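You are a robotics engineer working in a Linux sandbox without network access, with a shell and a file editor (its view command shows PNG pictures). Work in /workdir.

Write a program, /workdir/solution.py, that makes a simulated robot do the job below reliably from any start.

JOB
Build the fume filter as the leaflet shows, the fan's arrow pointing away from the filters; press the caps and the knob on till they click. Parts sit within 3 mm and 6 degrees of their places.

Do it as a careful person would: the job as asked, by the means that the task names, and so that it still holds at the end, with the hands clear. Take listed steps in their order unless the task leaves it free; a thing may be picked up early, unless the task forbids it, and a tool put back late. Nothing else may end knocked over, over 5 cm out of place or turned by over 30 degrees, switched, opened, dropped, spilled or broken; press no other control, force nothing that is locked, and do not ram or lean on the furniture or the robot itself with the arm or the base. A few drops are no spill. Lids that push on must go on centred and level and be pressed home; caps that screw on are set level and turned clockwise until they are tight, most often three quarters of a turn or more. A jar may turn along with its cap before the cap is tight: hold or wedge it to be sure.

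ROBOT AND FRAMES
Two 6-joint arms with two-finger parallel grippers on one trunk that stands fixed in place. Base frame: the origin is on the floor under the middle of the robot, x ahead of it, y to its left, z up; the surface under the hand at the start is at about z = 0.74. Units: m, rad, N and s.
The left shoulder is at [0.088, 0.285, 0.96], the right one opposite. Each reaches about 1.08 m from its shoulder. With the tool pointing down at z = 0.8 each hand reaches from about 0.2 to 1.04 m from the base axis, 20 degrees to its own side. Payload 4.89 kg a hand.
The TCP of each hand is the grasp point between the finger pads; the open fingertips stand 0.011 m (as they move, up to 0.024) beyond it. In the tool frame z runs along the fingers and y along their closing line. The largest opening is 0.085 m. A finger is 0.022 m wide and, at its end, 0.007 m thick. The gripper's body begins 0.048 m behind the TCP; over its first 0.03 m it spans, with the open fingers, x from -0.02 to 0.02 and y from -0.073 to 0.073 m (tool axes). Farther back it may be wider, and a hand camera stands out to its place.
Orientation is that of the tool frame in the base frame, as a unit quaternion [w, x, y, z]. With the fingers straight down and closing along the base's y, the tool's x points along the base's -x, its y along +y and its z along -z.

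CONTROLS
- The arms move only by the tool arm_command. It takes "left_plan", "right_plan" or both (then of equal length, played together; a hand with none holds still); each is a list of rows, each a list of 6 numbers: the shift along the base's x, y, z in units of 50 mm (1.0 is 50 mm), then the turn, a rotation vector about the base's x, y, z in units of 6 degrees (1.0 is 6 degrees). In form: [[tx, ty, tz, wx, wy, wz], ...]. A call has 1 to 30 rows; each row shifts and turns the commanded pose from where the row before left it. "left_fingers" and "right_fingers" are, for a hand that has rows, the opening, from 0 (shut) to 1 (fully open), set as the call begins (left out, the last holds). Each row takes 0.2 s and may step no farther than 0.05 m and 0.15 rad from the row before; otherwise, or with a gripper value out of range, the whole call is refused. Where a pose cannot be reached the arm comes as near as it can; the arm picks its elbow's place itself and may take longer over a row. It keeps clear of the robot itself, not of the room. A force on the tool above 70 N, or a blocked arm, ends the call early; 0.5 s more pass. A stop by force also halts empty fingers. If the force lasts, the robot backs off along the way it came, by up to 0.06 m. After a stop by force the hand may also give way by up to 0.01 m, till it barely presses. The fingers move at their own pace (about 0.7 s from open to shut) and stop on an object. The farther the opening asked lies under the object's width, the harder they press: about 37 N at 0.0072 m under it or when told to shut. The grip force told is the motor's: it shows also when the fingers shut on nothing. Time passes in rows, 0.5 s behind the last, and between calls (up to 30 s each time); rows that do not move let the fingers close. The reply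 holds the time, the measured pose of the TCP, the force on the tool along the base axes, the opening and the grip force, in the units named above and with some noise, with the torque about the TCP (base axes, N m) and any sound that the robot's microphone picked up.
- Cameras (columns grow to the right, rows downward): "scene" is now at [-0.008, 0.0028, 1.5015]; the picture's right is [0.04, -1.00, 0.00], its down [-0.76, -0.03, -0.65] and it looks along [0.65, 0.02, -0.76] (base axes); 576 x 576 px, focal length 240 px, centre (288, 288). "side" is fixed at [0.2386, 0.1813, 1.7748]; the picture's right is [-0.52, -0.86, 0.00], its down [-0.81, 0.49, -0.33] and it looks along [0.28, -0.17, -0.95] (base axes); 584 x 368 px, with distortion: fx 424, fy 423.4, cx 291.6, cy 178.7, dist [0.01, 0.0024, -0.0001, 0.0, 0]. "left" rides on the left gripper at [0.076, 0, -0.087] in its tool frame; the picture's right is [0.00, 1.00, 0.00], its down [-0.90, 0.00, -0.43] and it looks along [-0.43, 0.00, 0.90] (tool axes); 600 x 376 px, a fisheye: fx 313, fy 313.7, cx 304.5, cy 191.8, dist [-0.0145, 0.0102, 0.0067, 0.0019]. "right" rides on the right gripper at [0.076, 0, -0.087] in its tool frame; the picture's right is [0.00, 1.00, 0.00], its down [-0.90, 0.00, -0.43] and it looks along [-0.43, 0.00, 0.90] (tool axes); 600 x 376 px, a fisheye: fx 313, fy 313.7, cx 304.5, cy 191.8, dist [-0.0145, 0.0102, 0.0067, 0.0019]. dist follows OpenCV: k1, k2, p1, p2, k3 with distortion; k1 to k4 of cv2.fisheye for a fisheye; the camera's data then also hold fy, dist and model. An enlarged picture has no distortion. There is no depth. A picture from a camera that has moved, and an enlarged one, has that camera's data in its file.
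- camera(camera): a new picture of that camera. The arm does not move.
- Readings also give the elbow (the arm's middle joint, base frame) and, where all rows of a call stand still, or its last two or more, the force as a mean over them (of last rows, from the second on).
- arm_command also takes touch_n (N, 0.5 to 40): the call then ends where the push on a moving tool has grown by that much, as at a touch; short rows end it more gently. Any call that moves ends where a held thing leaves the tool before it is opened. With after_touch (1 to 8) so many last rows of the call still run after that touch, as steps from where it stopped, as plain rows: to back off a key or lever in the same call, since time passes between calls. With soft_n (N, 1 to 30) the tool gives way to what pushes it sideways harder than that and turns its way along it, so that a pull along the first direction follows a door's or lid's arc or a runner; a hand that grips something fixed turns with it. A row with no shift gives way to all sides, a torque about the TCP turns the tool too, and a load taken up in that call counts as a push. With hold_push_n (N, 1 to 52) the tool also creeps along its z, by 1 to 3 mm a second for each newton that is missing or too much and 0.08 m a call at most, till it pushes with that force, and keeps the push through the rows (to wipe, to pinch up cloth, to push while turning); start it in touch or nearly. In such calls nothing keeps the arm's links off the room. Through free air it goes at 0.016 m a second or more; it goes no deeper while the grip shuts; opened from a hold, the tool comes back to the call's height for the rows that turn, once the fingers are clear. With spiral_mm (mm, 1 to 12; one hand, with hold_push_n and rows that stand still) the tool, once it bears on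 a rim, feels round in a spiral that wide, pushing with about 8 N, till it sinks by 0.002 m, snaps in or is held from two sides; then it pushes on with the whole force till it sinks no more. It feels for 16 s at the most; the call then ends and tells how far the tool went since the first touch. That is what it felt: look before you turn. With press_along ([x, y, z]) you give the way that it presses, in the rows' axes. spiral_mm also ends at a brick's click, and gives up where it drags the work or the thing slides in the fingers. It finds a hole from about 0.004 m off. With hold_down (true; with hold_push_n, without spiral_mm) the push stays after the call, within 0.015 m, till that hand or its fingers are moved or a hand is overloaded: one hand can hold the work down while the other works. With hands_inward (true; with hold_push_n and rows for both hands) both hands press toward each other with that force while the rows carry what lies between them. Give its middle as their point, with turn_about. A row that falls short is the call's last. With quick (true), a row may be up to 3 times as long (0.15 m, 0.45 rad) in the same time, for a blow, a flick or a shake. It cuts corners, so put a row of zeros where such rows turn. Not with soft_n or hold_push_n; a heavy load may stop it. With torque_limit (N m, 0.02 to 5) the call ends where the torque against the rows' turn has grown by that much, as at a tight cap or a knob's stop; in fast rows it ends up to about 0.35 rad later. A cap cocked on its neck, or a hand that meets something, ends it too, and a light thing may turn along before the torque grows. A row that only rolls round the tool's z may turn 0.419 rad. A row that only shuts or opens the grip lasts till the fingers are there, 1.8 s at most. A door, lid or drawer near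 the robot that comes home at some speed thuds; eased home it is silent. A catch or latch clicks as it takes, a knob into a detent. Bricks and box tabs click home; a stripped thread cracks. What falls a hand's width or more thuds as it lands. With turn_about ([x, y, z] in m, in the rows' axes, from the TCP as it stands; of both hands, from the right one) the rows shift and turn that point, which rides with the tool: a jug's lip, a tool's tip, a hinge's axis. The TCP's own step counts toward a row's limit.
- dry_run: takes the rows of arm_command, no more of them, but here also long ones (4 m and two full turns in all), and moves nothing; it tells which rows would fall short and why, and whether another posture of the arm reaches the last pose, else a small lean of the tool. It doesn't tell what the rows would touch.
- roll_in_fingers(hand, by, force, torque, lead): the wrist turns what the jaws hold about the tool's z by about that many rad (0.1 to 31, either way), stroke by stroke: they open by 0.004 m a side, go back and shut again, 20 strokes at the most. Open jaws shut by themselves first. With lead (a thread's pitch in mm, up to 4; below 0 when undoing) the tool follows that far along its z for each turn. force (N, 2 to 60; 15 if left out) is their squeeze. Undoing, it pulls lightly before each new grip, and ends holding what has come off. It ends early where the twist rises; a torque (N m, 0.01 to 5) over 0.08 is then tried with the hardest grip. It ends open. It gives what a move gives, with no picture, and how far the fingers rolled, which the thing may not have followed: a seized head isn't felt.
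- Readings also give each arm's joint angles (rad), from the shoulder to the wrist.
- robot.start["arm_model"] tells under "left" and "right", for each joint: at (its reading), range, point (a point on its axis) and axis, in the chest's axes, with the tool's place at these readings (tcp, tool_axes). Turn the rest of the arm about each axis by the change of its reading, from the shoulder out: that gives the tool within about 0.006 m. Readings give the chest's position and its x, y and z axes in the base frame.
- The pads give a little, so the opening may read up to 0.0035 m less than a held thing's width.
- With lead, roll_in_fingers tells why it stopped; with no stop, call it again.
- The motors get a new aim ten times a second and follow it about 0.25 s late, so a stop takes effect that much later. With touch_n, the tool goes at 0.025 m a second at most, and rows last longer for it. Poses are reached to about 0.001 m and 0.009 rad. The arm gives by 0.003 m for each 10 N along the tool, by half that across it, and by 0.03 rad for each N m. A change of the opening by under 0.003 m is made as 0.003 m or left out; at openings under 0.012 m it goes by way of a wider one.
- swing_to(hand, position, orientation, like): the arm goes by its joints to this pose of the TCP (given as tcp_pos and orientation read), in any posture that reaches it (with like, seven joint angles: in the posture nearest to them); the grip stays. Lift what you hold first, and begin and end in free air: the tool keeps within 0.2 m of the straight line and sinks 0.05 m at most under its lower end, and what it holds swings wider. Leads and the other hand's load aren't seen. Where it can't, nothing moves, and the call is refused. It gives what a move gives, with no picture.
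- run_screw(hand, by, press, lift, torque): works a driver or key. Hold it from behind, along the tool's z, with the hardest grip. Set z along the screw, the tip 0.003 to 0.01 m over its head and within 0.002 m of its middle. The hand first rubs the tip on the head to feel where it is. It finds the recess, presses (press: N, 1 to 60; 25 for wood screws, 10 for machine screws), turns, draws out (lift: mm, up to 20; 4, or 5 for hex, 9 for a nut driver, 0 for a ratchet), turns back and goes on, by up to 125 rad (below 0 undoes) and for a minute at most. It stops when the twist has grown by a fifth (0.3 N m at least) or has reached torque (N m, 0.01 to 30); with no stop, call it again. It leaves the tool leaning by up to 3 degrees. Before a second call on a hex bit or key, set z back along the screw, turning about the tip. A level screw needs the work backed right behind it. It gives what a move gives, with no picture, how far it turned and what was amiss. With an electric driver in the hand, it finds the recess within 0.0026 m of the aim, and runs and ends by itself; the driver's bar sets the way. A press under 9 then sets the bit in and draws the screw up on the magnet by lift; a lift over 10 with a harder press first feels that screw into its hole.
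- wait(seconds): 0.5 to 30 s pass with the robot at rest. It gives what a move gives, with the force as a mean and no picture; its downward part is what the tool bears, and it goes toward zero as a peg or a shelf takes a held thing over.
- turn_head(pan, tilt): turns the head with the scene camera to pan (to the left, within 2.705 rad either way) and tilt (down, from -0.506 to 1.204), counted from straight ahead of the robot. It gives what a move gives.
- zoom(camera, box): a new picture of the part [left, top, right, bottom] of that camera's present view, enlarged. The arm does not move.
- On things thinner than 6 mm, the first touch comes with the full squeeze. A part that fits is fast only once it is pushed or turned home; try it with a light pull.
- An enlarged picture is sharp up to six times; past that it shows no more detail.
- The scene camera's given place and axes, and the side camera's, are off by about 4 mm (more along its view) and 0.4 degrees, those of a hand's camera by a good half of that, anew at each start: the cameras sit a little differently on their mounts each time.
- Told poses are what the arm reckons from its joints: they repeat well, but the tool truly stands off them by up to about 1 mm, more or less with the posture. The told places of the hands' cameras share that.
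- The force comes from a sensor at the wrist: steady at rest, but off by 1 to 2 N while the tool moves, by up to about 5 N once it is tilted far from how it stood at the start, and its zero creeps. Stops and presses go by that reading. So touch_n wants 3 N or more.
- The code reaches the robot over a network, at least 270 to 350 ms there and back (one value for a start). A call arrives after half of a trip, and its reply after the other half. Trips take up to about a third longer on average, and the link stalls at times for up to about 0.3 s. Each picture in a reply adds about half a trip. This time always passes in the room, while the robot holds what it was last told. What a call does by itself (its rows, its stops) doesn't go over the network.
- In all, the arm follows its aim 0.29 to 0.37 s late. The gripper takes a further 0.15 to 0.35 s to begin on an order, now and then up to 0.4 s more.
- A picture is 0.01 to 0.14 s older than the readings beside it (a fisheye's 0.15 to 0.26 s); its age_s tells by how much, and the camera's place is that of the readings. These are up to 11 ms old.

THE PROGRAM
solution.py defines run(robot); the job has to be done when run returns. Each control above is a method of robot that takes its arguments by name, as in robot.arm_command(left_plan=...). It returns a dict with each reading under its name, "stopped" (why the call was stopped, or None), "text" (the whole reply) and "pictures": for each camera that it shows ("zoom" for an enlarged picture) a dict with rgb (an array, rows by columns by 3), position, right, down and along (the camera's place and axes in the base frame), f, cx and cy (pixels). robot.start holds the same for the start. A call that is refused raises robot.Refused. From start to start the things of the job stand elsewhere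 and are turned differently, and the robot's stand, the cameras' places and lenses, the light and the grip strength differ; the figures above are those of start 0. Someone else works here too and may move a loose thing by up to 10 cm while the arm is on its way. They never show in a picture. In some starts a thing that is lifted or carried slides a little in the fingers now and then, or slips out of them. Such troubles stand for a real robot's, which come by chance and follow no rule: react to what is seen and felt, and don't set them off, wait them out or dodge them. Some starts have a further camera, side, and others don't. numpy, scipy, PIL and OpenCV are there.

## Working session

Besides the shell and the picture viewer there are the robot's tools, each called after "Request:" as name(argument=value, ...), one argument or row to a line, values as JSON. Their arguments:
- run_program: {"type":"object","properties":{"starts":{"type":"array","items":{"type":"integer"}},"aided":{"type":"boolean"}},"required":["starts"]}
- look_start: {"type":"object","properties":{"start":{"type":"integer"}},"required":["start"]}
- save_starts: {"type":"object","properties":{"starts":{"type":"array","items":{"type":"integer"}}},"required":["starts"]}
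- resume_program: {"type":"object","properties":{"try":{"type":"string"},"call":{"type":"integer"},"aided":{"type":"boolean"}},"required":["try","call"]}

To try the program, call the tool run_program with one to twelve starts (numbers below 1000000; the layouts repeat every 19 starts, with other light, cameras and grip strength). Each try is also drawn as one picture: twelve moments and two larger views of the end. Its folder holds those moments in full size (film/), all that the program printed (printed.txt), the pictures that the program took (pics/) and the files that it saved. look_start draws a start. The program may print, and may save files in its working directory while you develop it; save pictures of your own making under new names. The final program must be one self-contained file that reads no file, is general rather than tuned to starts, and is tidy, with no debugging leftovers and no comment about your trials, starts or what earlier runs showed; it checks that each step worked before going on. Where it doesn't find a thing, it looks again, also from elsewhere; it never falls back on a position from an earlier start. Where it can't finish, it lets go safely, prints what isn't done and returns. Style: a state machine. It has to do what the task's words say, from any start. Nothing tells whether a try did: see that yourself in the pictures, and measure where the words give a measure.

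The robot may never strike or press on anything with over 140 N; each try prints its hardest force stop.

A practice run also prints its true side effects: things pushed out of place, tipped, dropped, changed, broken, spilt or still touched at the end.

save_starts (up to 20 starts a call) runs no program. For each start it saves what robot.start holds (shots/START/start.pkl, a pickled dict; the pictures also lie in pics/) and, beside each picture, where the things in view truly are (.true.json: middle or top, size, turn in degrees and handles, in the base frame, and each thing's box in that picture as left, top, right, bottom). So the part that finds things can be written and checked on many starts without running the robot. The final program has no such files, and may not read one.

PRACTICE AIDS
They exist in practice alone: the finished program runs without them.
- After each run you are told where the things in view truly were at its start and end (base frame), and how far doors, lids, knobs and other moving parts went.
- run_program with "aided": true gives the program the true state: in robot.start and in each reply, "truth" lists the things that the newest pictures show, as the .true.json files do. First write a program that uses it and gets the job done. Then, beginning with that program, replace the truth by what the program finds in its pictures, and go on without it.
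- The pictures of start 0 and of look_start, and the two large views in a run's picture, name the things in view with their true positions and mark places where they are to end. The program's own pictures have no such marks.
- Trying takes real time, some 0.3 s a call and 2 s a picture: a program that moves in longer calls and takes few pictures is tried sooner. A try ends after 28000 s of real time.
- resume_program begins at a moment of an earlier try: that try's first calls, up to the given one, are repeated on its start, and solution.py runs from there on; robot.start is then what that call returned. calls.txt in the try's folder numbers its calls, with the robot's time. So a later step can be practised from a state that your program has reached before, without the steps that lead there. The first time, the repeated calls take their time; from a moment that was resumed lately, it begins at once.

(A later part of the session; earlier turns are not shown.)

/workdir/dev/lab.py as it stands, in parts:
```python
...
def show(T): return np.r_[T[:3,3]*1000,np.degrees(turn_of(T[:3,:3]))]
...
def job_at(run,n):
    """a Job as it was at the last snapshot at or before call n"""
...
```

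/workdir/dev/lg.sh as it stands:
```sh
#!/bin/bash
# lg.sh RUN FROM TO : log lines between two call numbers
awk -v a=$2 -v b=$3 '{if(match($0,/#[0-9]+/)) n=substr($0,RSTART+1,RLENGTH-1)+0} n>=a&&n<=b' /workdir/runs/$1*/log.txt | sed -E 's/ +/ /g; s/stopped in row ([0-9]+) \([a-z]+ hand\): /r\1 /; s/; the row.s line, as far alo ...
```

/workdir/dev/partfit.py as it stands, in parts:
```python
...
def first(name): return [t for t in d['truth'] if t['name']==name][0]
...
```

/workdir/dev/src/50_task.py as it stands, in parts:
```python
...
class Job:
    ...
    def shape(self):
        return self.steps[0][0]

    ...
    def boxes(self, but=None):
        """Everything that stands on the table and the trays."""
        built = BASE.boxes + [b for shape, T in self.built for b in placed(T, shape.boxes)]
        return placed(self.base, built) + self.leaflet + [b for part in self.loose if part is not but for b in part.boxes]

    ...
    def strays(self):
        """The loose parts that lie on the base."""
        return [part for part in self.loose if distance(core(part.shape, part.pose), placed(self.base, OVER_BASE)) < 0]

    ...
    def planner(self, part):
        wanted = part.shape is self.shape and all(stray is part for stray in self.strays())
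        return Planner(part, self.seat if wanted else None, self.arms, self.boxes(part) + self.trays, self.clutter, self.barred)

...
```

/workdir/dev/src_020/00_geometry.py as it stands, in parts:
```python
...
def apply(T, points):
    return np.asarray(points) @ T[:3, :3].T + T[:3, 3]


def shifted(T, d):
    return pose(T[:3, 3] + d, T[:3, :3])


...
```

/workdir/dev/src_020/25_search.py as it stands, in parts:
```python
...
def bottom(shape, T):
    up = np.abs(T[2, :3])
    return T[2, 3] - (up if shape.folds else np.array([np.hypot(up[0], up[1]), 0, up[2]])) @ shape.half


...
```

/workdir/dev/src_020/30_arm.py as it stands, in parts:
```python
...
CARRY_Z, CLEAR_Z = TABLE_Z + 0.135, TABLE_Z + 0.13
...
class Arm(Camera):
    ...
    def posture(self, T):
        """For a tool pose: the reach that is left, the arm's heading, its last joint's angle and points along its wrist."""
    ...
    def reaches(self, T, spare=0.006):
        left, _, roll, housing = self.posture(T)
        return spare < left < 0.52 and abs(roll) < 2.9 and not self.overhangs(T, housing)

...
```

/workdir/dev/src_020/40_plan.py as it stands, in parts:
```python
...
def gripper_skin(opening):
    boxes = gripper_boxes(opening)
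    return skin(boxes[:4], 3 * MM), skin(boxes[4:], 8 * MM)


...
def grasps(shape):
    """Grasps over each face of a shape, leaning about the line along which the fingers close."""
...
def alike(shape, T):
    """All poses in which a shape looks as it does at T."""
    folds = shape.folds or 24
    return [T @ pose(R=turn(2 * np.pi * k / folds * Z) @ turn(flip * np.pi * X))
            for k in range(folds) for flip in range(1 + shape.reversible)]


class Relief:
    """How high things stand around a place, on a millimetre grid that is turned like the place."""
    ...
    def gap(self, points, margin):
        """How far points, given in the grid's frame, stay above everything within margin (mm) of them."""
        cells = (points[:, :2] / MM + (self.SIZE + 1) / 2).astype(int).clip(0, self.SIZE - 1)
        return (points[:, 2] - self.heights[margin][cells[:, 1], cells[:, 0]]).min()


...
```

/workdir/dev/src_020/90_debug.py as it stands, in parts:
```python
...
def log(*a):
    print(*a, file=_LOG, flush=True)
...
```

View /workdir/pics/m.png

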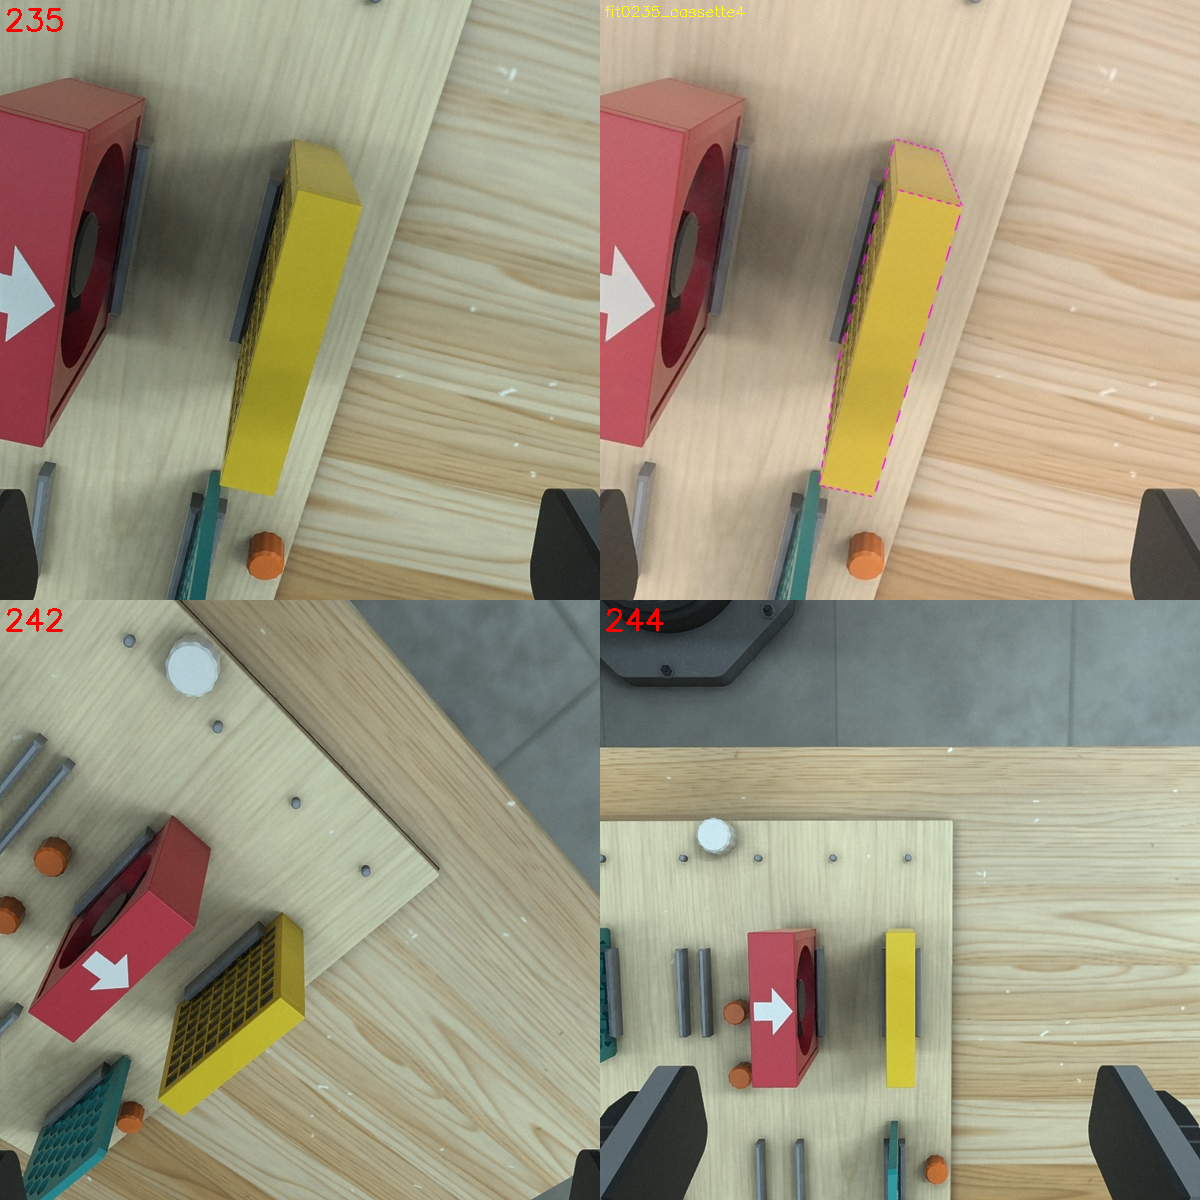

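```bash
cd /workdir && cat > dev/t9.py <<'EOF'
from lab import *
job=job_at(sys.argv[1],int(sys.argv[2]))
print('base',show(job.base))
for s,T in job.built: print(' built',s.name,show(T))
for p in job.loose: print(' loose',p.shape.name,show(p.pose),round(p.merit,2))
print('strays',[p.shape.name for p in job.strays()])
for p in job.loose:
    if p.shape is job.shape:
        pl=job.planner(p); print('first',pl.first.min(1),'last',pl.last.min(1),'direct',pl.direct.cost)
EOF
cd dev && ./py t9.py 020_start174 233; cat src/30_arm.py
```

```text
base [826.92  41.22 739.43   0.     0.   -82.39]
 built post [ 99.9   50.09  53.06 179.9   -0.11   0.18]
 built post [ -99.97   50.1    53.02   -0.18   -0.11 -179.93]
 built post [ 99.91 -49.87  52.97  -0.35  -0.24 179.97]
 built post [-100.15  -49.39   52.97   -0.6  -179.65   -0.13]
 built dust screen [ -71.39   -0.16   51.85   -0.09   -0.09 -179.89]
 built pleated filter [-39.49  -0.3   51.79   0.16   0.11 179.94]
 built carbon cassette [  -4.01    0.19   51.99   -0.26    0.01 -179.94]
 loose fan [708.29 354.28 789.    -0.    -0.    90.22] 0.76
 loose carbon cassette [708.32 424.51 789.     0.     0.   -90.22] 0.7
 loose lid [ 682.31 -264.9   763.     -0.      0.    -86.21] 0.81
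 loose end grille [843.2  419.2  789.5    0.    -0.    90.02] 0.69
 loose end grille [708.4  224.07 789.5   -0.    -0.    90.1 ] 0.69
 loose side window [ 850.26 -253.65  789.5    -0.     -0.      3.8 ] 0.68
 loose side window [ 900.15 -250.47  789.5    -0.     -0.      3.82] 0.67
 loose cap [832.98 448.4  756.    -0.    -0.     0.  ] 0.72
 loose cap [652.59 172.47 747.    -0.     0.    -0.  ] 0.66
 loose knob [605.07 304.38 757.5   -0.    -0.    -0.  ] 0.64
strays []
first [ 0. inf] last [inf inf] direct inf
# ---------------------------------------------------------------- arms

FULL_OPENING = 0.0853
WRIST_TO_TCP, WRIST_LINK, WRIST_OFFSET, ARM_LENGTH = 0.242, 0.1, 0.134, 0.817
HALF_TABLE = 0.64
CARRY_Z, CLEAR_Z = TABLE_Z + 0.135, TABLE_Z + 0.13
STILL = [0.0] * 6


def fingertip(opening):
    """How far the fingertips stand beyond the TCP."""
    return 0.0244 - 0.057 + np.sqrt(0.057 ** 2 - (opening / 2 - 0.0053) ** 2)


def gripper_boxes(opening):
    """In the tool frame: the two pads and fingers, then the knuckles, the body, the wrist and the camera."""
    y, tip = opening / 2 / MM, fingertip(opening) / MM
    return ([box(-11, 11, s * y, s * (y + 7), tip - 38, tip) for s in (-1, 1)]
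            + [box(-9, 9, s * (y + 7), s * (y + 13.2), tip - 40, tip - 6) for s in (-1, 1)]
            + [box(-19, 19, s * min(y, max(y - 14, 10)), s * (y + 32), -52, tip - 39) for s in (-1, 1)]
            + [box(-20, 20, -73, 73, -90, -50), box(-36, 36, -36, 36, -290, -76),
               box(30, 100, -15, 15, -120, -76), box(-59, -30, -18, 18, -120, -74)])


HAND = corners(gripper_boxes(FULL_OPENING))


def upward(tool):
    """The steepest way up along the pads."""
    return unit(Z - tool[2, 1] * tool[:3, 1])


class Slipped(Exception):
    """The held part has left the fingers."""


class Arm(Camera):
    """An arm with its gripper and camera. load holds the boxes of what it carries, in the tool frame."""

    def __init__(self, robot, name):
        self.robot, self.name = robot, name
        self.side = 1 if name == "left" else -1
        self.shoulder = np.array(robot.start["chest position"]) + robot.start["arm_model"][name]["point"][0]
        self.middle, self.keep_out, self.load, self.clicked = -0.07 * self.side, [], [], False
        self.read(robot.start)
        self.lens = robot.start["pictures"][name]
        self.mount = inverse(self.pose) @ camera_pose(self.lens)

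    def read(self, reply):
        w, x, y, z = reply[self.name + "_orientation"]
        self.pose = pose(reply[self.name + "_tcp_pos"], Rotation.from_quat([x, y, z, w]).as_matrix())
        self.opening = reply[self.name + "_opening"]
        self.clicked |= any("heard" in line and ("snap" in line or "click" in line) for line in reply["text"].splitlines())
        if self.load and (self.opening < 0.001 or "left the tool" in str(reply["stopped"])):
            self.load = []
            raise Slipped
        return reply

    def posture(self, T):
        """For a tool pose: the reach that is left, the arm's heading, its last joint's angle and points along its wrist."""
        wrist = T[:3, 3] - WRIST_TO_TCP * T[:3, 2]
        out = wrist - self.shoulder
        pan = heading(out) + self.side * np.arcsin(WRIST_OFFSET / max(np.hypot(out[0], out[1]), 1.5 * WRIST_OFFSET))
        across = np.array([-np.sin(pan), np.cos(pan), 0])
        link = unit(np.cross(T[:3, 2], across))
        span = np.linalg.norm(out - WRIST_LINK * link + self.side * WRIST_OFFSET * across)
        roll = np.arctan2(link @ -T[:3, 1], -link @ T[:3, 0])
        housing = wrist - WRIST_LINK * link + self.side * np.linspace(-0.04, 0.2, 7)[:, None] * across
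        return ARM_LENGTH - span, pan, roll, housing

    def overhangs(self, T, housing):
        """Whether wrist or hand would stand out past the table's end, where there may be a wall."""
        return (self.side * (np.r_[housing[-1, 1], HAND @ T[1, :3] + T[1, 3]] - self.middle)).max() > HALF_TABLE

    def reaches(self, T, spare=0.006):
        left, _, roll, housing = self.posture(T)
        return spare < left < 0.52 and abs(roll) < 2.9 and not self.overhangs(T, housing)

    @property
    def rest(self):
        return pose([0.35, self.middle + 0.42 * self.side, 1.17], DOWN)

    def way(self, start, goal):
        """Poses from start to goal, a row apart, turning the way round that the last joint allows."""
        tilts = [swing(-Z, T[:3, 2]) for T in (start, goal)]
        yaws = [heading(-turn(-t) @ T[:3, 0]) for t, T in zip(tilts, (start, goal))]
        allowed = sum(self.posture(goal)[1:3]) - sum(self.posture(start)[1:3])
        spin = allowed + wrap(yaws[1] - yaws[0] - allowed)
        angle = np.hypot(spin, np.linalg.norm(tilts[1] - tilts[0])) * 1.1
        count = int(max(np.linalg.norm(goal[:3, 3] - start[:3, 3]) / 0.045, angle / 0.14)) + 1
        return [pose(start[:3, 3] + s * (goal[:3, 3] - start[:3, 3]),
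                     turn(tilts[0] + s * (tilts[1] - tilts[0])) @ turn((yaws[0] + s * spin) * Z) @ DOWN)
                for s in np.arange(1, count + 1) / count]

    def aloft(self, T):
        """The nearest pose within reach in which gripper and load clear all that stands on the table."""
        points = corners(gripper_boxes(0.02) + self.load)
        T = shifted(T, max(CARRY_Z - apply(T, points)[:, 2].min(), 0) * Z)
        for _ in range(80):
            left, _, _, housing = self.posture(T)
            if self.overhangs(T, housing):
                T = shifted(T, -3 * MM * self.side * Y)
            elif left < 0.004 or distance(apply(T, points), self.keep_out) < 0.012:
                T = shifted(T, 3 * MM * level(self.shoulder - T[:3, 3]))
            else:
                break
        return T

    def hover(self, tool):
        """The pose above a grasp from which the fingers come down by feel."""
        heights = np.linspace(max(0.035, CLEAR_Z - tool[2, 3]), 0.035, 8)
        poses = [shifted(tool, height * upward(tool)) for height in heights]
        return next((T for T in poses if self.reaches(T)), poses[-1])

    def play(self, steps, opening=None, **options):
        """Runs rows given as shift (m) and turn (rad); tells whether a stop ended them."""
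        steps = np.array(steps, float)
        shifts = np.diff(np.round(np.cumsum(steps[:, :3], 0), 4), axis=0, prepend=0)
        rows = np.c_[shifts / 0.05, np.degrees(steps[:, 3:]) / 6].tolist()
        if opening is not None:
            options[self.name + "_fingers"] = float(np.clip(opening / FULL_OPENING, 0, 1))
        for first in range(0, len(rows), 30):
            if self.read(self.robot.arm_command(**{self.name + "_plan": rows[first:first + 30]}, **options))["stopped"]:
                return True
        return False

    def move(self, *goals, opening=None, **options):
        path = [self.pose]
        for goal in goals:
            path += self.way(path[-1], goal)
        return self.play([difference(b, a) for a, b in zip(path, path[1:])] + [STILL] * 2, opening, **options)

    def travel(self, goal, opening=None):
        """Goes up, across and down to the goal; tells whether it got there."""
        for _ in range(2):
            up, over = self.aloft(self.pose), self.aloft(goal)
            stopped = self.move(up, up, *[self.aloft(T) for T in self.way(up, over)], over, goal, opening=opening)
            if stopped or near(self.pose, goal, 4 * MM, 0.04):
                return not stopped
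        return False

    def park(self):
        if not near(self.pose, self.aloft(self.rest), 0.03, 0.1):
            self.travel(self.aloft(self.rest))

    def shift(self, d, step=0.04, **options):
        count = int(np.linalg.norm(d) / step) + 1
        return self.play([np.r_[np.asarray(d) / count, 0, 0, 0]] * count + [STILL], **options)

    def fingers(self, opening):
        """Sets the opening and waits till the fingers stand."""
        self.play([STILL] * 5, opening)
        for _ in range(4):
            before = self.opening
            self.play([STILL])
            if abs(self.opening - before) < 0.3 * MM:
                break

    def settle(self, goal, point, rise, within=0.2 * MM, angle=0.003):
        """Brings a point of the tool frame exactly over its place at the goal pose.

        The arm leaves out very small steps, so each correction is made as the end of a larger one, rise higher up.
        """
        for attempt in range(10):
            if not near(self.pose, goal, 0.012, 0.05):
                return
            spin = difference(goal, self.pose)[3:]
            turning = np.abs(spin) > np.array([0.008, 0.008, angle]) * (1 + attempt / 8)
            spin = spin * turning
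            miss = apply(goal, point) - self.pose[:3, 3] - turn(spin) @ self.pose[:3, :3] @ point
            moving = np.r_[np.abs(miss[:2]) > within * (1 + attempt / 8), False]
            if not (moving.any() or turning.any()):
                return
            away = np.r_[moving * 10 * MM * np.array([-1, self.side, 0]), turning * np.array([0.04, 0.04, 0.09])]
            back = np.r_[miss * moving - away[:3], turn_of(turn(spin) @ turn(-away[3:]))]
            count = int(rise / 0.04) + 1
            up, down = np.r_[rise * Z, 0, 0, 0] / count, np.r_[(miss[2] - rise) * Z, 0, 0, 0] / count
            self.play([up] * count + [away, STILL, back, STILL] + [down] * count + [STILL])

    def facing(self, target, eye):
        """A tool pose near eye in which the camera looks at the target, with the tool as upright as can be."""
        for _ in range(40):
            options = []
            for yaw in np.radians(np.arange(-120, 121, 15)):
                R = turn(yaw * Z) @ DOWN
                lean = swing(R @ self.mount[:3, :3] @ unit(Z - 0.1 * Y), unit(target - eye))
                T = pose(eye - turn(lean) @ R @ self.mount[:3, 3], turn(lean) @ R)
                if self.reaches(T, 0.02):
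                    options.append((np.linalg.norm(lean) + 0.12 * abs(yaw), T))
            if options:
                return min(options, key=lambda option: option[0])[1]
            eye = eye + 0.015 * level(np.array([0.5, self.middle + 0.2 * self.side, 0]) - eye)
        return self.pose

    def eye(self, T=None):
        return (self.pose if T is None else T) @ self.mount @ self.correction

    def pixels(self, points):
        """Where points lie in the hand camera's whole (fisheye) picture."""
        local = apply(inverse(self.eye()), points)
        radius = np.maximum(np.hypot(local[:, 0], local[:, 1]), 1e-9)
        theta = np.arctan2(radius, local[:, 2])
        return local[:, :2] * (self.lens["f"] * theta / radius)[:, None] + [self.lens["cx"], self.lens["cy"]]

    def look(self, points, margin=0.0):
        """An enlarged picture of the part of the view that holds these points, with a margin around them."""
        height, width = self.lens["rgb"].shape[:2]
        around = (np.reshape(points, (-1, 1, 3)) + margin * np.array(AXES)).reshape(-1, 3)
        reply = self.robot.zoom(camera=self.name, box=square_around(self.pixels(around), width, height))
        return Picture(reply["pictures"]["zoom"], self, placed(self.pose, gripper_boxes(self.opening)))
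```

```bash
cd /workdir/dev && cat > t10.py <<'EOF'
from lab import *
job=job_at(sys.argv[1],int(sys.argv[2]))
p=[p for p in job.loose if p.shape is job.shape][0]
shape=p.shape; goal=job.seat; print('goal',show(goal), 'rel',show(job.steps[0][1]))
relief=Relief(goal,job.boxes(p)+job.trays)
for T in alike(shape,goal):
  for k,grasp in enumerate(grasps(shape)):
    if T[2,:3]@grasp.tool[:3,2]>-0.66: continue
    tool=T@grasp.tool
    fingers, body = (apply(relief.to_grid @ tool, points) for points in gripper_skin(grasp.release))
    high = shifted(tool, (CARRY_Z + 0.005 - bottom(shape, T)) * Z)
    if grasp.cost<0.1 and grasp.width<.03:
      print(k,'w',round(grasp.width*1000,1),'d',round(grasp.depth*1000),'tilt',np.degrees(np.arccos(min(1,-tool[2,2]))).round(),'gapf',round(relief.gap(fingers,0)*1000,1),'gapb',round(relief.gap(body,3)*1000,1),[(round(a.posture(high)[0],3),a.reaches(high),a.reaches(tool)) for a in job.arms])
  break
EOF
./py t10.py 020_start174 233; grep -n "STEPS" -A14 src/10_models.py | head -50
```

```text
goal [830.56  13.96 791.43   0.     0.   -82.39] rel [27.5  0.  52.   0.   0.   0. ]
220 w 16.0 d 22 tilt 0.0 gapf -15.9 gapb 17.1 [(np.float64(0.018), True, True), (np.float64(0.005), np.False_, np.False_)]
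225 w 16.0 d 22 tilt 10.0 gapf -15.7 gapb 15.1 [(np.float64(0.057), True, True), (np.float64(0.049), np.False_, np.False_)]
230 w 16.0 d 22 tilt 10.0 gapf -15.7 gapb 15.1 [(np.float64(-0.023), np.False_, True), (np.float64(-0.041), np.False_, np.False_)]
235 w 16.0 d 22 tilt 20.0 gapf -15.6 gapb 12.0 [(np.float64(0.094), True, True), (np.float64(0.092), np.False_, np.False_)]
240 w 16.0 d 22 tilt 20.0 gapf -15.6 gapb 12.0 [(np.float64(-0.063), np.False_, np.False_), (np.float64(-0.086), np.False_, np.False_)]
245 w 16.0 d 22 tilt 28.0 gapf -15.7 gapb 8.8 [(np.float64(0.122), True, True), (np.float64(0.123), np.False_, np.False_)]
250 w 16.0 d 22 tilt 28.0 gapf -15.7 gapb 8.8 [(np.float64(-0.095), np.False_, np.False_), (np.float64(-0.122), np.False_, np.False_)]
255 w 16.0 d 22 tilt 36.0 gapf -15.9 gapb 4.9 [(np.float64(0.146), True, True), (np.float64(0.152), np.False_, np.False_)]
260 w 16.0 d 22 tilt 36.0 gapf -15.9 gapb 4.9 [(np.float64(-0.126), np.False_, np.False_), (np.float64(-0.156), np.False_, np.False_)]
552 w 16.0 d 22 tilt 0.0 gapf -15.9 gapb 17.1 [(np.float64(0.018), True, True), (np.float64(0.005), np.False_, True)]
557 w 16.0 d 22 tilt 10.0 gapf -15.7 gapb 15.1 [(np.float64(-0.023), np.False_, True), (np.float64(-0.041), np.False_, np.False_)]
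562 w 16.0 d 22 tilt 10.0 gapf -15.7 gapb 15.1 [(np.float64(0.057), True, True), (np.float64(0.049), True, True)]
567 w 16.0 d 22 tilt 20.0 gapf -15.6 gapb 12.0 [(np.float64(-0.063), np.False_, np.False_), (np.float64(-0.086), np.False_, np.False_)]
572 w 16.0 d 22 tilt 20.0 gapf -15.6 gapb 12.0 [(np.float64(0.094), True, True), (np.float64(0.092), True, True)]
577 w 16.0 d 22 tilt 28.0 gapf -15.7 gapb 8.8 [(np.float64(-0.095), np.False_, np.False_), (np.float64(-0.122), np.False_, np.False_)]
582 w 16.0 d 22 tilt 28.0 gapf -15.7 gapb 8.8 [(np.float64(0.122), True, True), (np.float64(0.123), True, True)]
587 w 16.0 d 22 tilt 36.0 gapf -15.9 gapb 4.9 [(np.float64(-0.126), np.False_, np.False_), (np.float64(-0.156), np.False_, np.False_)]
592 w 16.0 d 22 tilt 36.0 gapf -15.9 gapb 4.9 [(np.float64(0.146), True, True), (np.float64(0.152), True, True)]
182:STEPS = ([(POST, place(x, y, PLATE + 41)) for x, y in RODS]
183-         + [(shape, place(x, 0, PLATE + 40))
184-            for shape, x in ((SCREEN, -71.5), (PLEATED, -39.5), (CARBON, -4.5), (CARBON, 27.5), (FAN, 64))]
185-         + [(GRILLE, place(x, 0, PLATE + 40.5)) for x in (-100, 100)]
186-         + [(WINDOW, place(0, y, PLATE + 40.5, across=True)) for y in (-50, 50)]
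187-         + [(LID, place(0, 0, POST_TOP + 14))]
188-         + [(CAP, place(x, y, LID_TOP + 7)) for x, y in RODS]
189-         + [(KNOB, place(*SHAFT, COLLAR_TOP + 8.5))])
190-
191-
```

```bash
cd /workdir && grep -n -i -B6 -A3 "force" runs/020_start174/log.txt | sed -E 's/ +/ /g' | cut -c1-200 | head -40; echo ------; dev/lg.sh 020_start181 137 186 190
```

```text
654- merit=0.76
655-approach [7 carbon cassette] #437 1495s cpu 472 left cost 12.2 final Drag tilt 0 of carbon cassette way [0.048, -0.013] at [708. 412. 790. 5. -5. 90.]
656- #438 1508s l 11r fingers=0.0 [ 707.9 412.2 886.7] F [ 0.2 -0.3 -0.1] o 0.0 
657- settled 0 [-0.11 -0.27 -0.42] [-0.06 0.22 0.13]
658- #439 1511s l 10r touch_n=5 [ 707.8 412.5 853.4] F [-0.6 0.1 3.3] o 0.0 
659-shove [7 carbon cassette] #439 1511s cpu 472 
660: #440 1514s l 16r _push_n=5 s_along=[ 0 0 -1] [ 726.2 406.8 852.1] F [-0.7 -0.3 0.9] o 0.0 stopped in row 11 (left hand): the force on the tool passed its limit at 70 N (the readings are from afte
661- #441 1516s l 6r [ 726. 406.6 892.7] F [ 0.3 -0.4 -1. ] o 0.0 
662-finish [7 carbon cassette] #441 1516s cpu 472 
663- #442 1520s l 17r [ 350.3 446. 1170.1] F [ 0.5 -0.3 -0.7] o 0.0 
------
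 #137 368s r 5r fingers=1.0 [655.2 -55. 898.9] F [ 0.1 -0.9 -0.6] o 85.3 
 #138 370s r 1r [655.2 -55. 898.9] F [-0.3 -0.7 -0.4] o 85.3 
 fit#139 assembly s=2 q=0.79 [ 0.25 0.31 0.1 -0.01 0. 0.03]
 fit#139 post s=0.6 q=0.76 [ 0.17 0.04 0.06 -0.1 0.01 0.2 ]
 fit#139 post s=1 q=0.76 [-0.96 0.09 -4.3 -0.04 1.16 0.21]
 fit#139 post s=1 q=0.43 [ 1.78 -0.1 5.89 -0.4 1.18 0.62]
 fit#139 post s=1 q=0.44 [ 1.39 0.03 -1.57 -0.45 0.08 1.26]
 fit#139 post s=1 q=0.42 [ 0.08 0.19 -6.29 -0.9 -1.87 0.42]
choose [3 post] #139 370s cpu 78 
inspect [3 post] #139 370s cpu 80 
 #140 376s r 14r fingers=1.0 [ 693.5 -368.7 905.6] F [-0.2 0.2 0.1] o 85.3 
 fit#141 post s=4 q=0.85 [ 0.11 0.1 0.14 -0.07 0.01 0.16]
 merit=0.85
approach [3 post] #141 376s cpu 82 right cost 2.5 final True tilt 0 of post way [-0.041, 0.514] at [ 694. -369. 790. 21. -179. -0.]
 #142 382s r 7r fingers=0.36 [ 694.9 -369.1 869.4] F [-0.4 0.2 0.2] o 31.7 
 #143 384s r 7r [ 693.9 -368.9 870.3] F [ 0. -0.6 0.3] o 31.7 
 settled 1 [-0.21 -0.29 0.3 ] [ 0.1 0.13 0.26]
 #144 387s r 11r touch_n=5 [ 694. -369.1 833.2] F [-0.1 -0.5 0.8] o 31.7 
grip [3 post] #144 387s cpu 82 
 #145 390s r 5r fingers=0.0 [ 694. -369. 833.2] F [-0.3 -0.6 0.7] o 20.0 
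 #146 391s r 1r [ 694. -369. 833.2] F [ 0. -0.4 0.6] o 20.0 
 #147 393s r 6r [ 693.9 -368.8 872.6] F [ 0.1 -0.7 -0.4] o 20.0 
carry [3 post] #147 393s cpu 82 
 #148 398s r 19r [ 673.4 145.8 959.9] F [ 0.2 -0.3 -0.1] o 20.0 
 fit#150 assembly s=6 q=0.79 [-0.04 -0.52 0.03 -0.01 0.03 -0.25]
 fit#150 post s=0.6 q=0.77 [-0.3 -0.6 0.11 -0.7 0.02 0. ]
 fit#150 post s=4 q=0.80 [-1.03 -0.5 1.27 -0.79 0.36 0.03]
 fit#150 post s=4 q=0.79 [-1.19 -0.5 -5.44 -0.78 0.46 0.04]
 fit#150 post s=4 q=0.46 [-2.37 -0.41 -7.29 -0.36 -0.6 -0. ]
align [3 post] #150 398s cpu 82 
 #151 401s r 5r [ 673.7 145.8 952. ] F [ 0.3 0. -0.8] o 20.0 
 fit#153 assembly s=1.5 q=0.79 [-0.08 0.44 -0.06 -0.02 0.03 -0.02]
 fit#153 post s=0.6 q=0.81 [-0.07 0.33 0.03 0.06 0.05 -0. ]
 fit#153 post s=4 q=0.81 [-0.49 0.39 0.7 0. 0.26 0.02]
 fit#153 post s=4 q=0.81 [-0.73 0.35 -5.87 -0.01 0.4 0.03]
 fit#153 post s=4 q=0.80 [ -1.02 0.3 -12.36 -0.02 0.57 0.03]
 #154 404s r 5r [ 653.1 145.9 944.2] F [ 0.8 -0.1 -0.1] o 20.0 
 #155 406s r 7r [ 653.1 146.8 944.6] F [ 0.3 -0.7 -0.4] o 20.0 
 #156 409s r 7r [ 653.6 145.7 944.6] F [ 0.1 -0.5 0. ] o 20.0 
 #157 411s r 7r [ 653.8 146.7 944.4] F [ 0.1 -0.2 -0.1] o 20.0 
 #158 413s r 7r [ 653.4 146.2 944.3] F [ 0. -0.6 -0.1] o 20.0 
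 settled 4 [-0.05 -0.15 -0.07] [-0.16 0.08 -0.09]
insert [3 post] #158 413s cpu 83 height 108.1
 #159 417s r 12r touch_n=6 [ 653.4 146.4 928.7] F [-0.3 -0.5 0.2] o 20.0 
 #160 421s r 18r touch_n=6 [ 653.9 146.4 857.8] F [-0.3 -1.7 2.9] o 4.7 r17 TOUCH 
 #161 424s r 10r [ 653.6 146.9 947.2] F [ 0.1 0. -5.4] o 7.3 
carry [3 post] #161 424s cpu 83 height 111.0
 #162 427s r 7r [ 673.5 145.3 959.2] F [ 0.1 -0.8 -5. ] o 6.8 
 fit#164 assembly s=6 q=0.19 [ 8.62 -3.96 0.31 -0. -0. -0.61]
 fit#164 post s=0.6 q=0.26 [-0.69 -0.07 -0.45 0. 0.27 -0. ]
 fit#164 post s=4 q=0.38 [ 6.46 -0.22 0.95 0.11 11.84 -0.04]
 fit#164 post s=4 q=0.32 [ 3.37 -0.08 2.95 -0.04 0.01 0. ]
 fit#164 post s=4 q=0.32 [ 4.57 0.21 3.8 0.13 2.78 -0.01]
find_base [3 post] #164 427s cpu 83 
 #165 431s r 16r [ 681.7 -178.1 963.8] F [ 1. -0.6 -0.5] o 0.0 r11 the force on the tool passed its limit at 76 N (the readings are from after the stop); the commanded pose is now the measur
recover [3 post] #165 431s cpu 83 height 128.1 at [ 683. -179. 921. 1. -179. -1.]
 #166 433s r 5r [ 675.1 -135.8 1015.6] F [ 0. -0.4 0. ] o 0.0 
search [3 post] #166 433s cpu 83 
 #167 437s r 13r fingers=1.0 [ 611.3 -100.7 1043.6] F [ 0.4 -0.9 0. ] o 84.8 
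 #169 442s r 14r fingers=1.0 [ 724.1 -177.1 1024.8] F [-1.2 -0.1 0.8] o 84.8 
 #171 446s r 14r fingers=1.0 [ 611. -256.1 1044. ] F [ 0.3 0.9 0.4] o 84.8 
 stock [ 683. -179. 921.] new: post 0.39 [538, -126, 798, -7, 1, -3] gone: [] moved: [('side window', [1, -4, 0, 0, 0, 0])]
choose [3 post] #172 446s cpu 100 
inspect [3 post] #172 446s cpu 102 
 #173 469s r 13r fingers=1.0 [ 539.7 -113.6 904.8] F [ 0.5 -0.2 0.3] o 84.8 
 fit#174 post s=4 q=0.55 [ 0.65 0.14 5.23 -2.73 2.63 -1.87]
 merit=0.55
approach [3 post] #174 469s cpu 104 right cost 2.7 final True tilt 10 of post way [0.116, 0.271] at [ 538. -126. 804. -4. 10. 85.]
 #175 475s r 7r fingers=0.36 [ 542.4 -113.1 880.7] F [-0.1 -0.3 1. ] o 30.4 
 settled 0 [ 0.42 0.03 0.02] [-0.1 -0.33 -0.11]
 #176 478s r 10r touch_n=5 [ 541.9 -118.9 846.5] F [-0.1 -0.6 1.3] o 30.4 
grip [3 post] #176 478s cpu 104 
 #177 480s r 5r fingers=0.0 [ 542. -118.6 846.6] F [-0.4 0.3 1.1] o 20.0 
 #178 482s r 1r [ 542. -118.6 846.6] F [-0.3 0.3 0.8] o 20.0 
 #179 484s r 6r [ 542. -112.3 885.5] F [ 1.1 -2.3 -1.5] o 20.0 
carry [3 post] #179 484s cpu 104 
 #180 488s r 14r [ 674.2 145.4 960.1] F [-0.1 -0.7 0.2] o 20.0 
 fit#182 assembly s=6 q=0.15 [ 3.14 2.85 1.1 -0. -0.01 0.74]
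 fit#182 post s=0.6 q=0.54 [-0.9 -0.42 -0.71 -0.27 -0.05 -0. ]
 fit#182 post s=4 q=0.88 [-0.07 -0.42 -5.04 -0.18 -3.65 -0.02]
 fit#182 post s=4 q=0.88 [ -0.2 -0.4 -11.86 -0.19 -3.6 -0.02]
 fit#182 post s=4 q=0.37 [-2.27 -0.13 -7.14 0.13 4.06 -0.03]
find_base [3 post] #182 488s cpu 105 
 #183 492s r 16r [ 683.5 -214.5 955.5] F [-0.5 0.4 0.5] o 0.0 r11 the held thing left the tool; the commanded pose is now the measured one heard: thud
recover [3 post] #183 492s cpu 105 height 124.0 at [ 683. -215. 917. -3. -3. 90.]
 #184 494s r 5r [ 683.3 -214.7 985.4] F [ 0.3 0. -0.1] o 0.0 
search [3 post] #184 494s cpu 105 
 #185 498s r 13r fingers=1.0 [ 612.7 -136.1 1043.5] F [-0.2 0.1 -0.3] o 84.8 
```

```bash
cd /workdir && cat dev/ed.py && cat dev/src/90_debug.py && grep -n "\.load\b" dev/src/*.py | cut -c1-170
```

```text
def sub(f,a,b):
    f='/workdir/dev/src/'+f.replace('.py','')+'.py' if '/' not in f else f
    s=open(f).read(); assert s.count(a)==1,(f,a,s.count(a)); open(f,'w').write(s.replace(a,b))
def between(f,a,b,new):
    f='/workdir/dev/src/'+f.replace('.py','')+'.py' if '/' not in f else f
    s=open(f).read(); assert s.count(a)==1,(f,a,s.count(a)); i=s.index(a); j=s.index(b,i+1) if b else len(s); open(f,'w').write(s[:i]+new+s[j:])


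# ======== development hooks (not part of the final program)
import pickle, time, traceback, os
np.set_printoptions(precision=2, suppress=True, linewidth=200, sign=' ')
STOPLEN = 400
_LOG = open('log.txt', 'w')
_S = dict(t=0, n=0, pics=0, job=None, state='')
def log(*a):
    print(*a, file=_LOG, flush=True)
def _show(T):
    return np.r_[T[:3, 3] * 1000, np.degrees(turn_of(T[:3, :3]))]
def _d(A, B):
    d = difference(A, B); return np.r_[d[:3] * 1000, np.degrees(d[3:])]
class _Robot:
    def __init__(s, r): s.r = r; s.start = r.start; s.Refused = r.Refused
    def __getattr__(s, k):
        def call(**kw):
            _S['n'] += 1
            job = _S['job']
            if DROP and k == 'arm_command' and job and job.arm.load and _S.get('drop') is not None and job.arm.name + '_plan' in kw and _S['state'] in ('grip', 'carry', 'align', 'set_down', 'hand_over'):
                key = job.arm.name + '_plan'; rows = kw[key]
                if len(rows) > _S['drop']:
                    n = _S['drop']; _S['drop'] = None; log('    INJECT', n)
                    if n: s.r.arm_command(**{key: rows[:n]}); _S['n'] += 1
                    s.r.arm_command(**{key: (rows[n:n + 3] + [STILL])[:3], job.arm.name + '_fingers': min((job.arm.opening + .012) / FULL_OPENING, 1)}); _S['n'] += 1
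                    rep = s.r.arm_command(**{key: [STILL] * 4, job.arm.name + '_fingers': 0 if job.arm.opening < .05 else 1})
                    rep['stopped'] = 'it has left the tool'
                    return rep
                _S['drop'] -= len(rows)
            rep = getattr(s.r, k)(**kw)
            _S['t'] = rep.get('t', _S['t'])
            if k == 'zoom': _S['pics'] += 1
            if k == 'arm_command':
                h = 'left' if 'left_plan' in kw else 'right'
                extra = ' '.join(f'{a[-7:]}={np.round(b, 2)}' for a, b in kw.items() if 'plan' not in a)
                notes = [l for l in rep['text'].split('\n') if not l.startswith(('t:', 'left_', 'right_', 'chest', 'head', 'left joints allow', 'right joints allow', 'stopped', 'hardest press', 'stops so far'))]
                hp = [l for l in rep['text'].split('\n') if l.startswith('hardest press')]
                if hp and hp != _S.get('hp'): _S['hp'] = hp; notes += hp
                log(f"    #{_S['n']} {_S['t']:.0f}s {h[0]} {len(kw[h + '_plan'])}r", extra or '', np.array(rep[h + '_tcp_pos']) * 1000, 'F', np.array(rep[h + '_ft_force']),
                    'o', round(rep[h + '_opening'] * 1000, 1), str(rep['stopped'] or '').replace('the force on the tool changed by as much as was asked', 'TOUCH').replace('the commanded pose now lies on', '')[:STOPLEN], ' '.join(notes)[:300])
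            return rep
        return call
_fit = fit
def fit(shape, start, pictures, spread, others=(), axes=np.eye(3)):
    T, q = _fit(shape, start, pictures, spread, others, axes)
    if _S['state'] not in ('get_ready', 'search', 'find_base'):
        d = _d(T, start); log(f"    fit#{_S['n']} {shape.name} s={spread[0]} q={q:.2f}", np.r_[d[:3] @ axes, d[3:] @ axes])
        if DRAW and (spread[:2] not in ((4, 0.35), (1, 1)) or q > 0.8):
            pic = pictures[-1]; im = (255 * (pic.rgb[..., ::-1] / 255) ** .7).astype(np.uint8).copy()
            pts, al = outline(shape, T, pic, others)[:2]
            for p, r in zip(pic.project(pts - al * .6), pic.project(pts + al * .6)):
                cv2.line(im, tuple((p * 16).astype(int).tolist()), tuple((r * 16).astype(int).tolist()), (255, 0, 255), 1, cv2.LINE_AA, 4)
            cv2.imwrite(f"fit{_S['n']:04d}_{shape.name.split()[-1]}{spread[0]}.jpg", im, [cv2.IMWRITE_JPEG_QUALITY, 85])
    return T, q
_settle = Arm.settle
def settle(self, goal, point, *a, **k):
    n = _S['n']; _settle(self, goal, point, *a, **k)
    log('    settled', _S['n'] - n, (apply(self.pose, point) - apply(goal, point)) * 1000, _d(self.pose, goal)[3:])
Arm.settle = settle
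_stock = Job.take_stock
def take_stock(self, pictures, centre, reach):
    before = list(self.loose); old = [p.pose for p in before]; _stock(self, pictures, centre, reach)
    log('   stock', (centre * 1000).round(), 'new:', ' | '.join(f'{p.shape.name} {p.merit:.2f} {_show(p.pose).round().astype(int).tolist()}' for p in self.loose if p not in before),
        'gone:', [p.shape.name for p in before if p not in self.loose], 'moved:', [(p.shape.name, _d(p.pose, T).round().astype(int).tolist()) for p, T in zip(before, old) if p.pose is not T])
Job.take_stock = take_stock
_sight = sight
def sight(shape, start, pictures, spread, others):
    T, m = _sight(shape, start, pictures, spread, others)
    if _S['state'] == 'inspect': log(f'    merit={m:.2f}')
    return T, m
_SHAPES = dict(BASE=BASE, POST=POST, LID=LID, SCREEN=SCREEN, PLEATED=PLEATED, CARBON=CARBON, FAN=FAN, GRILLE=GRILLE, WINDOW=WINDOW, CAP=CAP, KNOB=KNOB)
def _snapshot(job):
    nm = {v: k for k, v in _SHAPES.items()}
    return dict(base=job.base, leaflet=job.leaflet, trays=job.trays, loose=[(nm[p.shape], p.pose, p.merit, None) for p in job.loose], built=[(nm[s], T) for s, T in job.built],
                steps=[(nm[s], T) for s, T in job.steps], arms=[(a.correction, a.middle, a.lens, a.mount, a.shoulder) for a in job.arms], gains=[a.gain for a in job.arms], n=_S['n'], clutter=job.clutter, barred=job.barred)
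_enter = Job.enter
def enter(self, state):
    _S['state'] = name = state.__name__; _S['job'] = self
    if DROP and name == 'grip':
        rng = _S.setdefault('rng', np.random.default_rng(int(abs(self.arms[0].correction[0, 3]) * 1e9)))
        done = _S.setdefault('dropped', set()); first = len(self.built) not in done; done.add(len(self.built))
        _S['drop'] = (3 if rng.random() < .5 else int(rng.integers(6, 36))) if first and rng.random() < DROP * (1 if self.shape.folds else .6) else None
    if DROP and name == 'search' and self.visits[state] >= 16: raise GiveUp('not found')
    if name in ('choose', 'search') and self.steps:
        snap = _snapshot(self)
        if _S.get('lens'): snap['arms'] = [(a, b, None, d, e) for a, b, c, d, e in snap['arms']]
        _S['lens'] = 1
        pickle.dump(snap, open(f"snap{_S['n']:04d}.pkl", 'wb'))
        if len(self.built) >= STOP_AFTER: return None
    extra = ''
    if name == 'approach':
        m = self.move; extra = f"{m.arm.name} cost {m.cost:.1f} final {m.final or m.onward and 'Hand' or not m.grasp.width and ('Drag' if m.grasp.depth else 'Push')} tilt {np.degrees(np.arccos(-(m.start @ m.grasp.tool)[2, 2] * .9999999)):.0f} of {m.part.shape.name} way {(m.goal[:2, 3] - m.start[:2, 3]).round(3).tolist()} at {_show(m.start).round()}"
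    if name in ('release', 'insert', 'recover') or name == 'carry' and self.misses: extra = f'height {self.height() * 1000:.1f}'
    if name == 'recover': extra += f' at {_show(self.arm.pose @ self.held).round()}'
    log(f"{name} [{len(self.built)} {self.shape.name if self.steps else ''}] #{_S['n']} {_S['t']:.0f}s cpu {time.process_time():.0f}", extra)
    return _enter(self, state)
Job.enter = enter
_run = run
def run(robot):
    if RESUME:
        import base64, zlib
        snap = pickle.loads(zlib.decompress(base64.b64decode(RESUME)))
        robot.start['pictures'] = {n: dict(a[2], rgb=np.zeros((376, 600, 3))) for n, a in zip(('left', 'right'), snap['arms'])}
        robot.start['arm_model'] = {n: dict(point=[a[4] - robot.start['chest position']]) for n, a in zip(('left', 'right'), snap['arms'])}
        _S['n'] = snap['n']
        def find_base(job):
            job.base, job.leaflet, job.trays = snap['base'], snap['leaflet'], snap['trays']
            job.loose = [Part(_SHAPES[s], T, m) for s, T, m, c in snap['loose']]; job.ready = True
            job.built, job.steps = ([(_SHAPES[s], T) for s, T in snap[k]] for k in ('built', 'steps'))
            for arm, a in zip(job.arms, snap['arms']):
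                arm.correction, arm.middle, arm.mount, arm.keep_out = a[0], a[1], a[3], job.leaflet
            for arm, g in zip(job.arms, snap.get('gains', [])): arm.gain = g
            return job.choose
        Job.find_base = find_base
    try:
        _run(_Robot(robot))
    except Exception:
        log(traceback.format_exc()); print(traceback.format_exc()[-600:])
    print(f"end t={_S['t']:.0f} calls={_S['n']} pics={_S['pics']} cpu={time.process_time():.0f}")
dev/src/30_arm.py:44:        self.middle, self.keep_out, self.load, self.clicked = -0.07 * self.side, [], [], False
dev/src/30_arm.py:54:        if self.load and (self.opening < 0.001 or "left the tool" in str(reply["stopped"])):
dev/src/30_arm.py:55:            self.load = []
dev/src/30_arm.py:97:        points = corners(gripper_boxes(0.02) + self.load)
dev/src/50_task.py:204:        return self.arm.look(apply(self.arm.pose, corners(self.arm.load)), 0.012)
dev/src/50_task.py:215:        self.arm.load = placed(self.held, shape.boxes)
dev/src/50_task.py:222:        found = self.measure_base(pictures, spread, placed(arm.pose, arm.load))
dev/src/50_task.py:241:            if arm.load:
dev/src/50_task.py:265:        return self.carry if self.arm.load else self.choose if self.ready else self.get_ready
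dev/src/50_task.py:410:            arm.load = placed(self.held, shape.boxes)
dev/src/50_task.py:415:        arm.load = []
dev/src/50_task.py:443:            giver.load, taker.load = [], placed(self.held, self.shape.boxes)
dev/src/50_task.py:463:        arm.load = []
dev/src/50_task.py:523:        self.arm.load = []
dev/src/50_task.py:575:        if self.arm.load:
dev/src/90_debug.py:21:            if DROP and k == 'arm_command' and job and job.arm.load and _S.get('drop') is not None and job.arm.name + '_plan' in kw and _S['state']
```

```bash
cd /workdir && python3 - <<'EOF'
import re,glob,collections
# how much does the opening vary while a part is held?
out=collections.defaultdict(list)
for f in sorted(glob.glob('runs/0(19|20)*/log.txt')+glob.glob('runs/01[89]*/log.txt')+glob.glob('runs/020*/log.txt')):
    state=None; name=None; first=None; hand=None
    for l in open(f):
        m=re.match(r'(\w+) \[(\d+) ([\w ]+)\]',l)
        if m:
            state=m.group(1); name=m.group(3)
            if state in('release','recover','choose','search','hand_over'): first=None
            continue
        m=re.match(r'\s+#(\d+) \d+s ([lr]) .* o ([\d.]+)',l)
        if not m: continue
        o=float(m.group(3))
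        if state=='grip': first=o; hand=m.group(2)
        elif state in('carry','align','insert') and first and m.group(2)==hand and o>0.5:
            out[name].append((round(o-first,1),first,f[5:18],m.group(1)))
for k,v in out.items(): v.sort(); print(k,v[:2],v[-1])
EOF
```

```text
post [(-15.3, 20.0, '020_start181/', '160'), (-13.2, 20.0, '020_start181/', '162')] (0.0, 20.2, '019_start163/', '98')
dust screen [(0.0, 9.9, '018_start138/', '166'), (0.0, 9.9, '018_start138/', '169')] (0.0, 10.1, '020_start190/', '191')
carbon cassette [(0.0, 15.8, '019_start167/', '226'), (0.0, 15.8, '019_start167/', '229')] (0.0, 16.1, '020_start189/', '264')
fan [(-0.5, 25.2, '018_start138/', '272'), (-0.5, 25.2, '018_start138/', '273')] (0.0, 25.3, '020_start190/', '294')
end grille [(0.0, 4.7, '018_start138/', '291'), (0.0, 4.7, '018_start138/', '294')] (0.0, 5.0, '020_start187/', '375')
side window [(0.0, 4.7, '018_start138/', '341'), (0.0, 4.7, '018_start138/', '344')] (0.4, 4.9, '018_start150/', '397')
pleated filter [(-0.4, 22.4, '020_start177/', '210'), (-0.4, 22.4, '020_start177/', '213')] (0.0, 22.1, '020_start189/', '200')
lid [(-0.7, 14.1, '018_start149/', '487'), (-0.7, 14.1, '018_start149/', '488')] (0.0, 14.1, '020_start190/', '457')
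cap [(-0.6, 16.5, '019_start156/', '513'), (-0.6, 16.5, '020_start188/', '495')] (0.5, 15.5, '020_start177/', '529')
knob [(-0.4, 22.0, '018_start137/', '770'), (-0.4, 22.0, '019_start160/', '539')] (0.3, 21.8, '018_start149/', '652')
```

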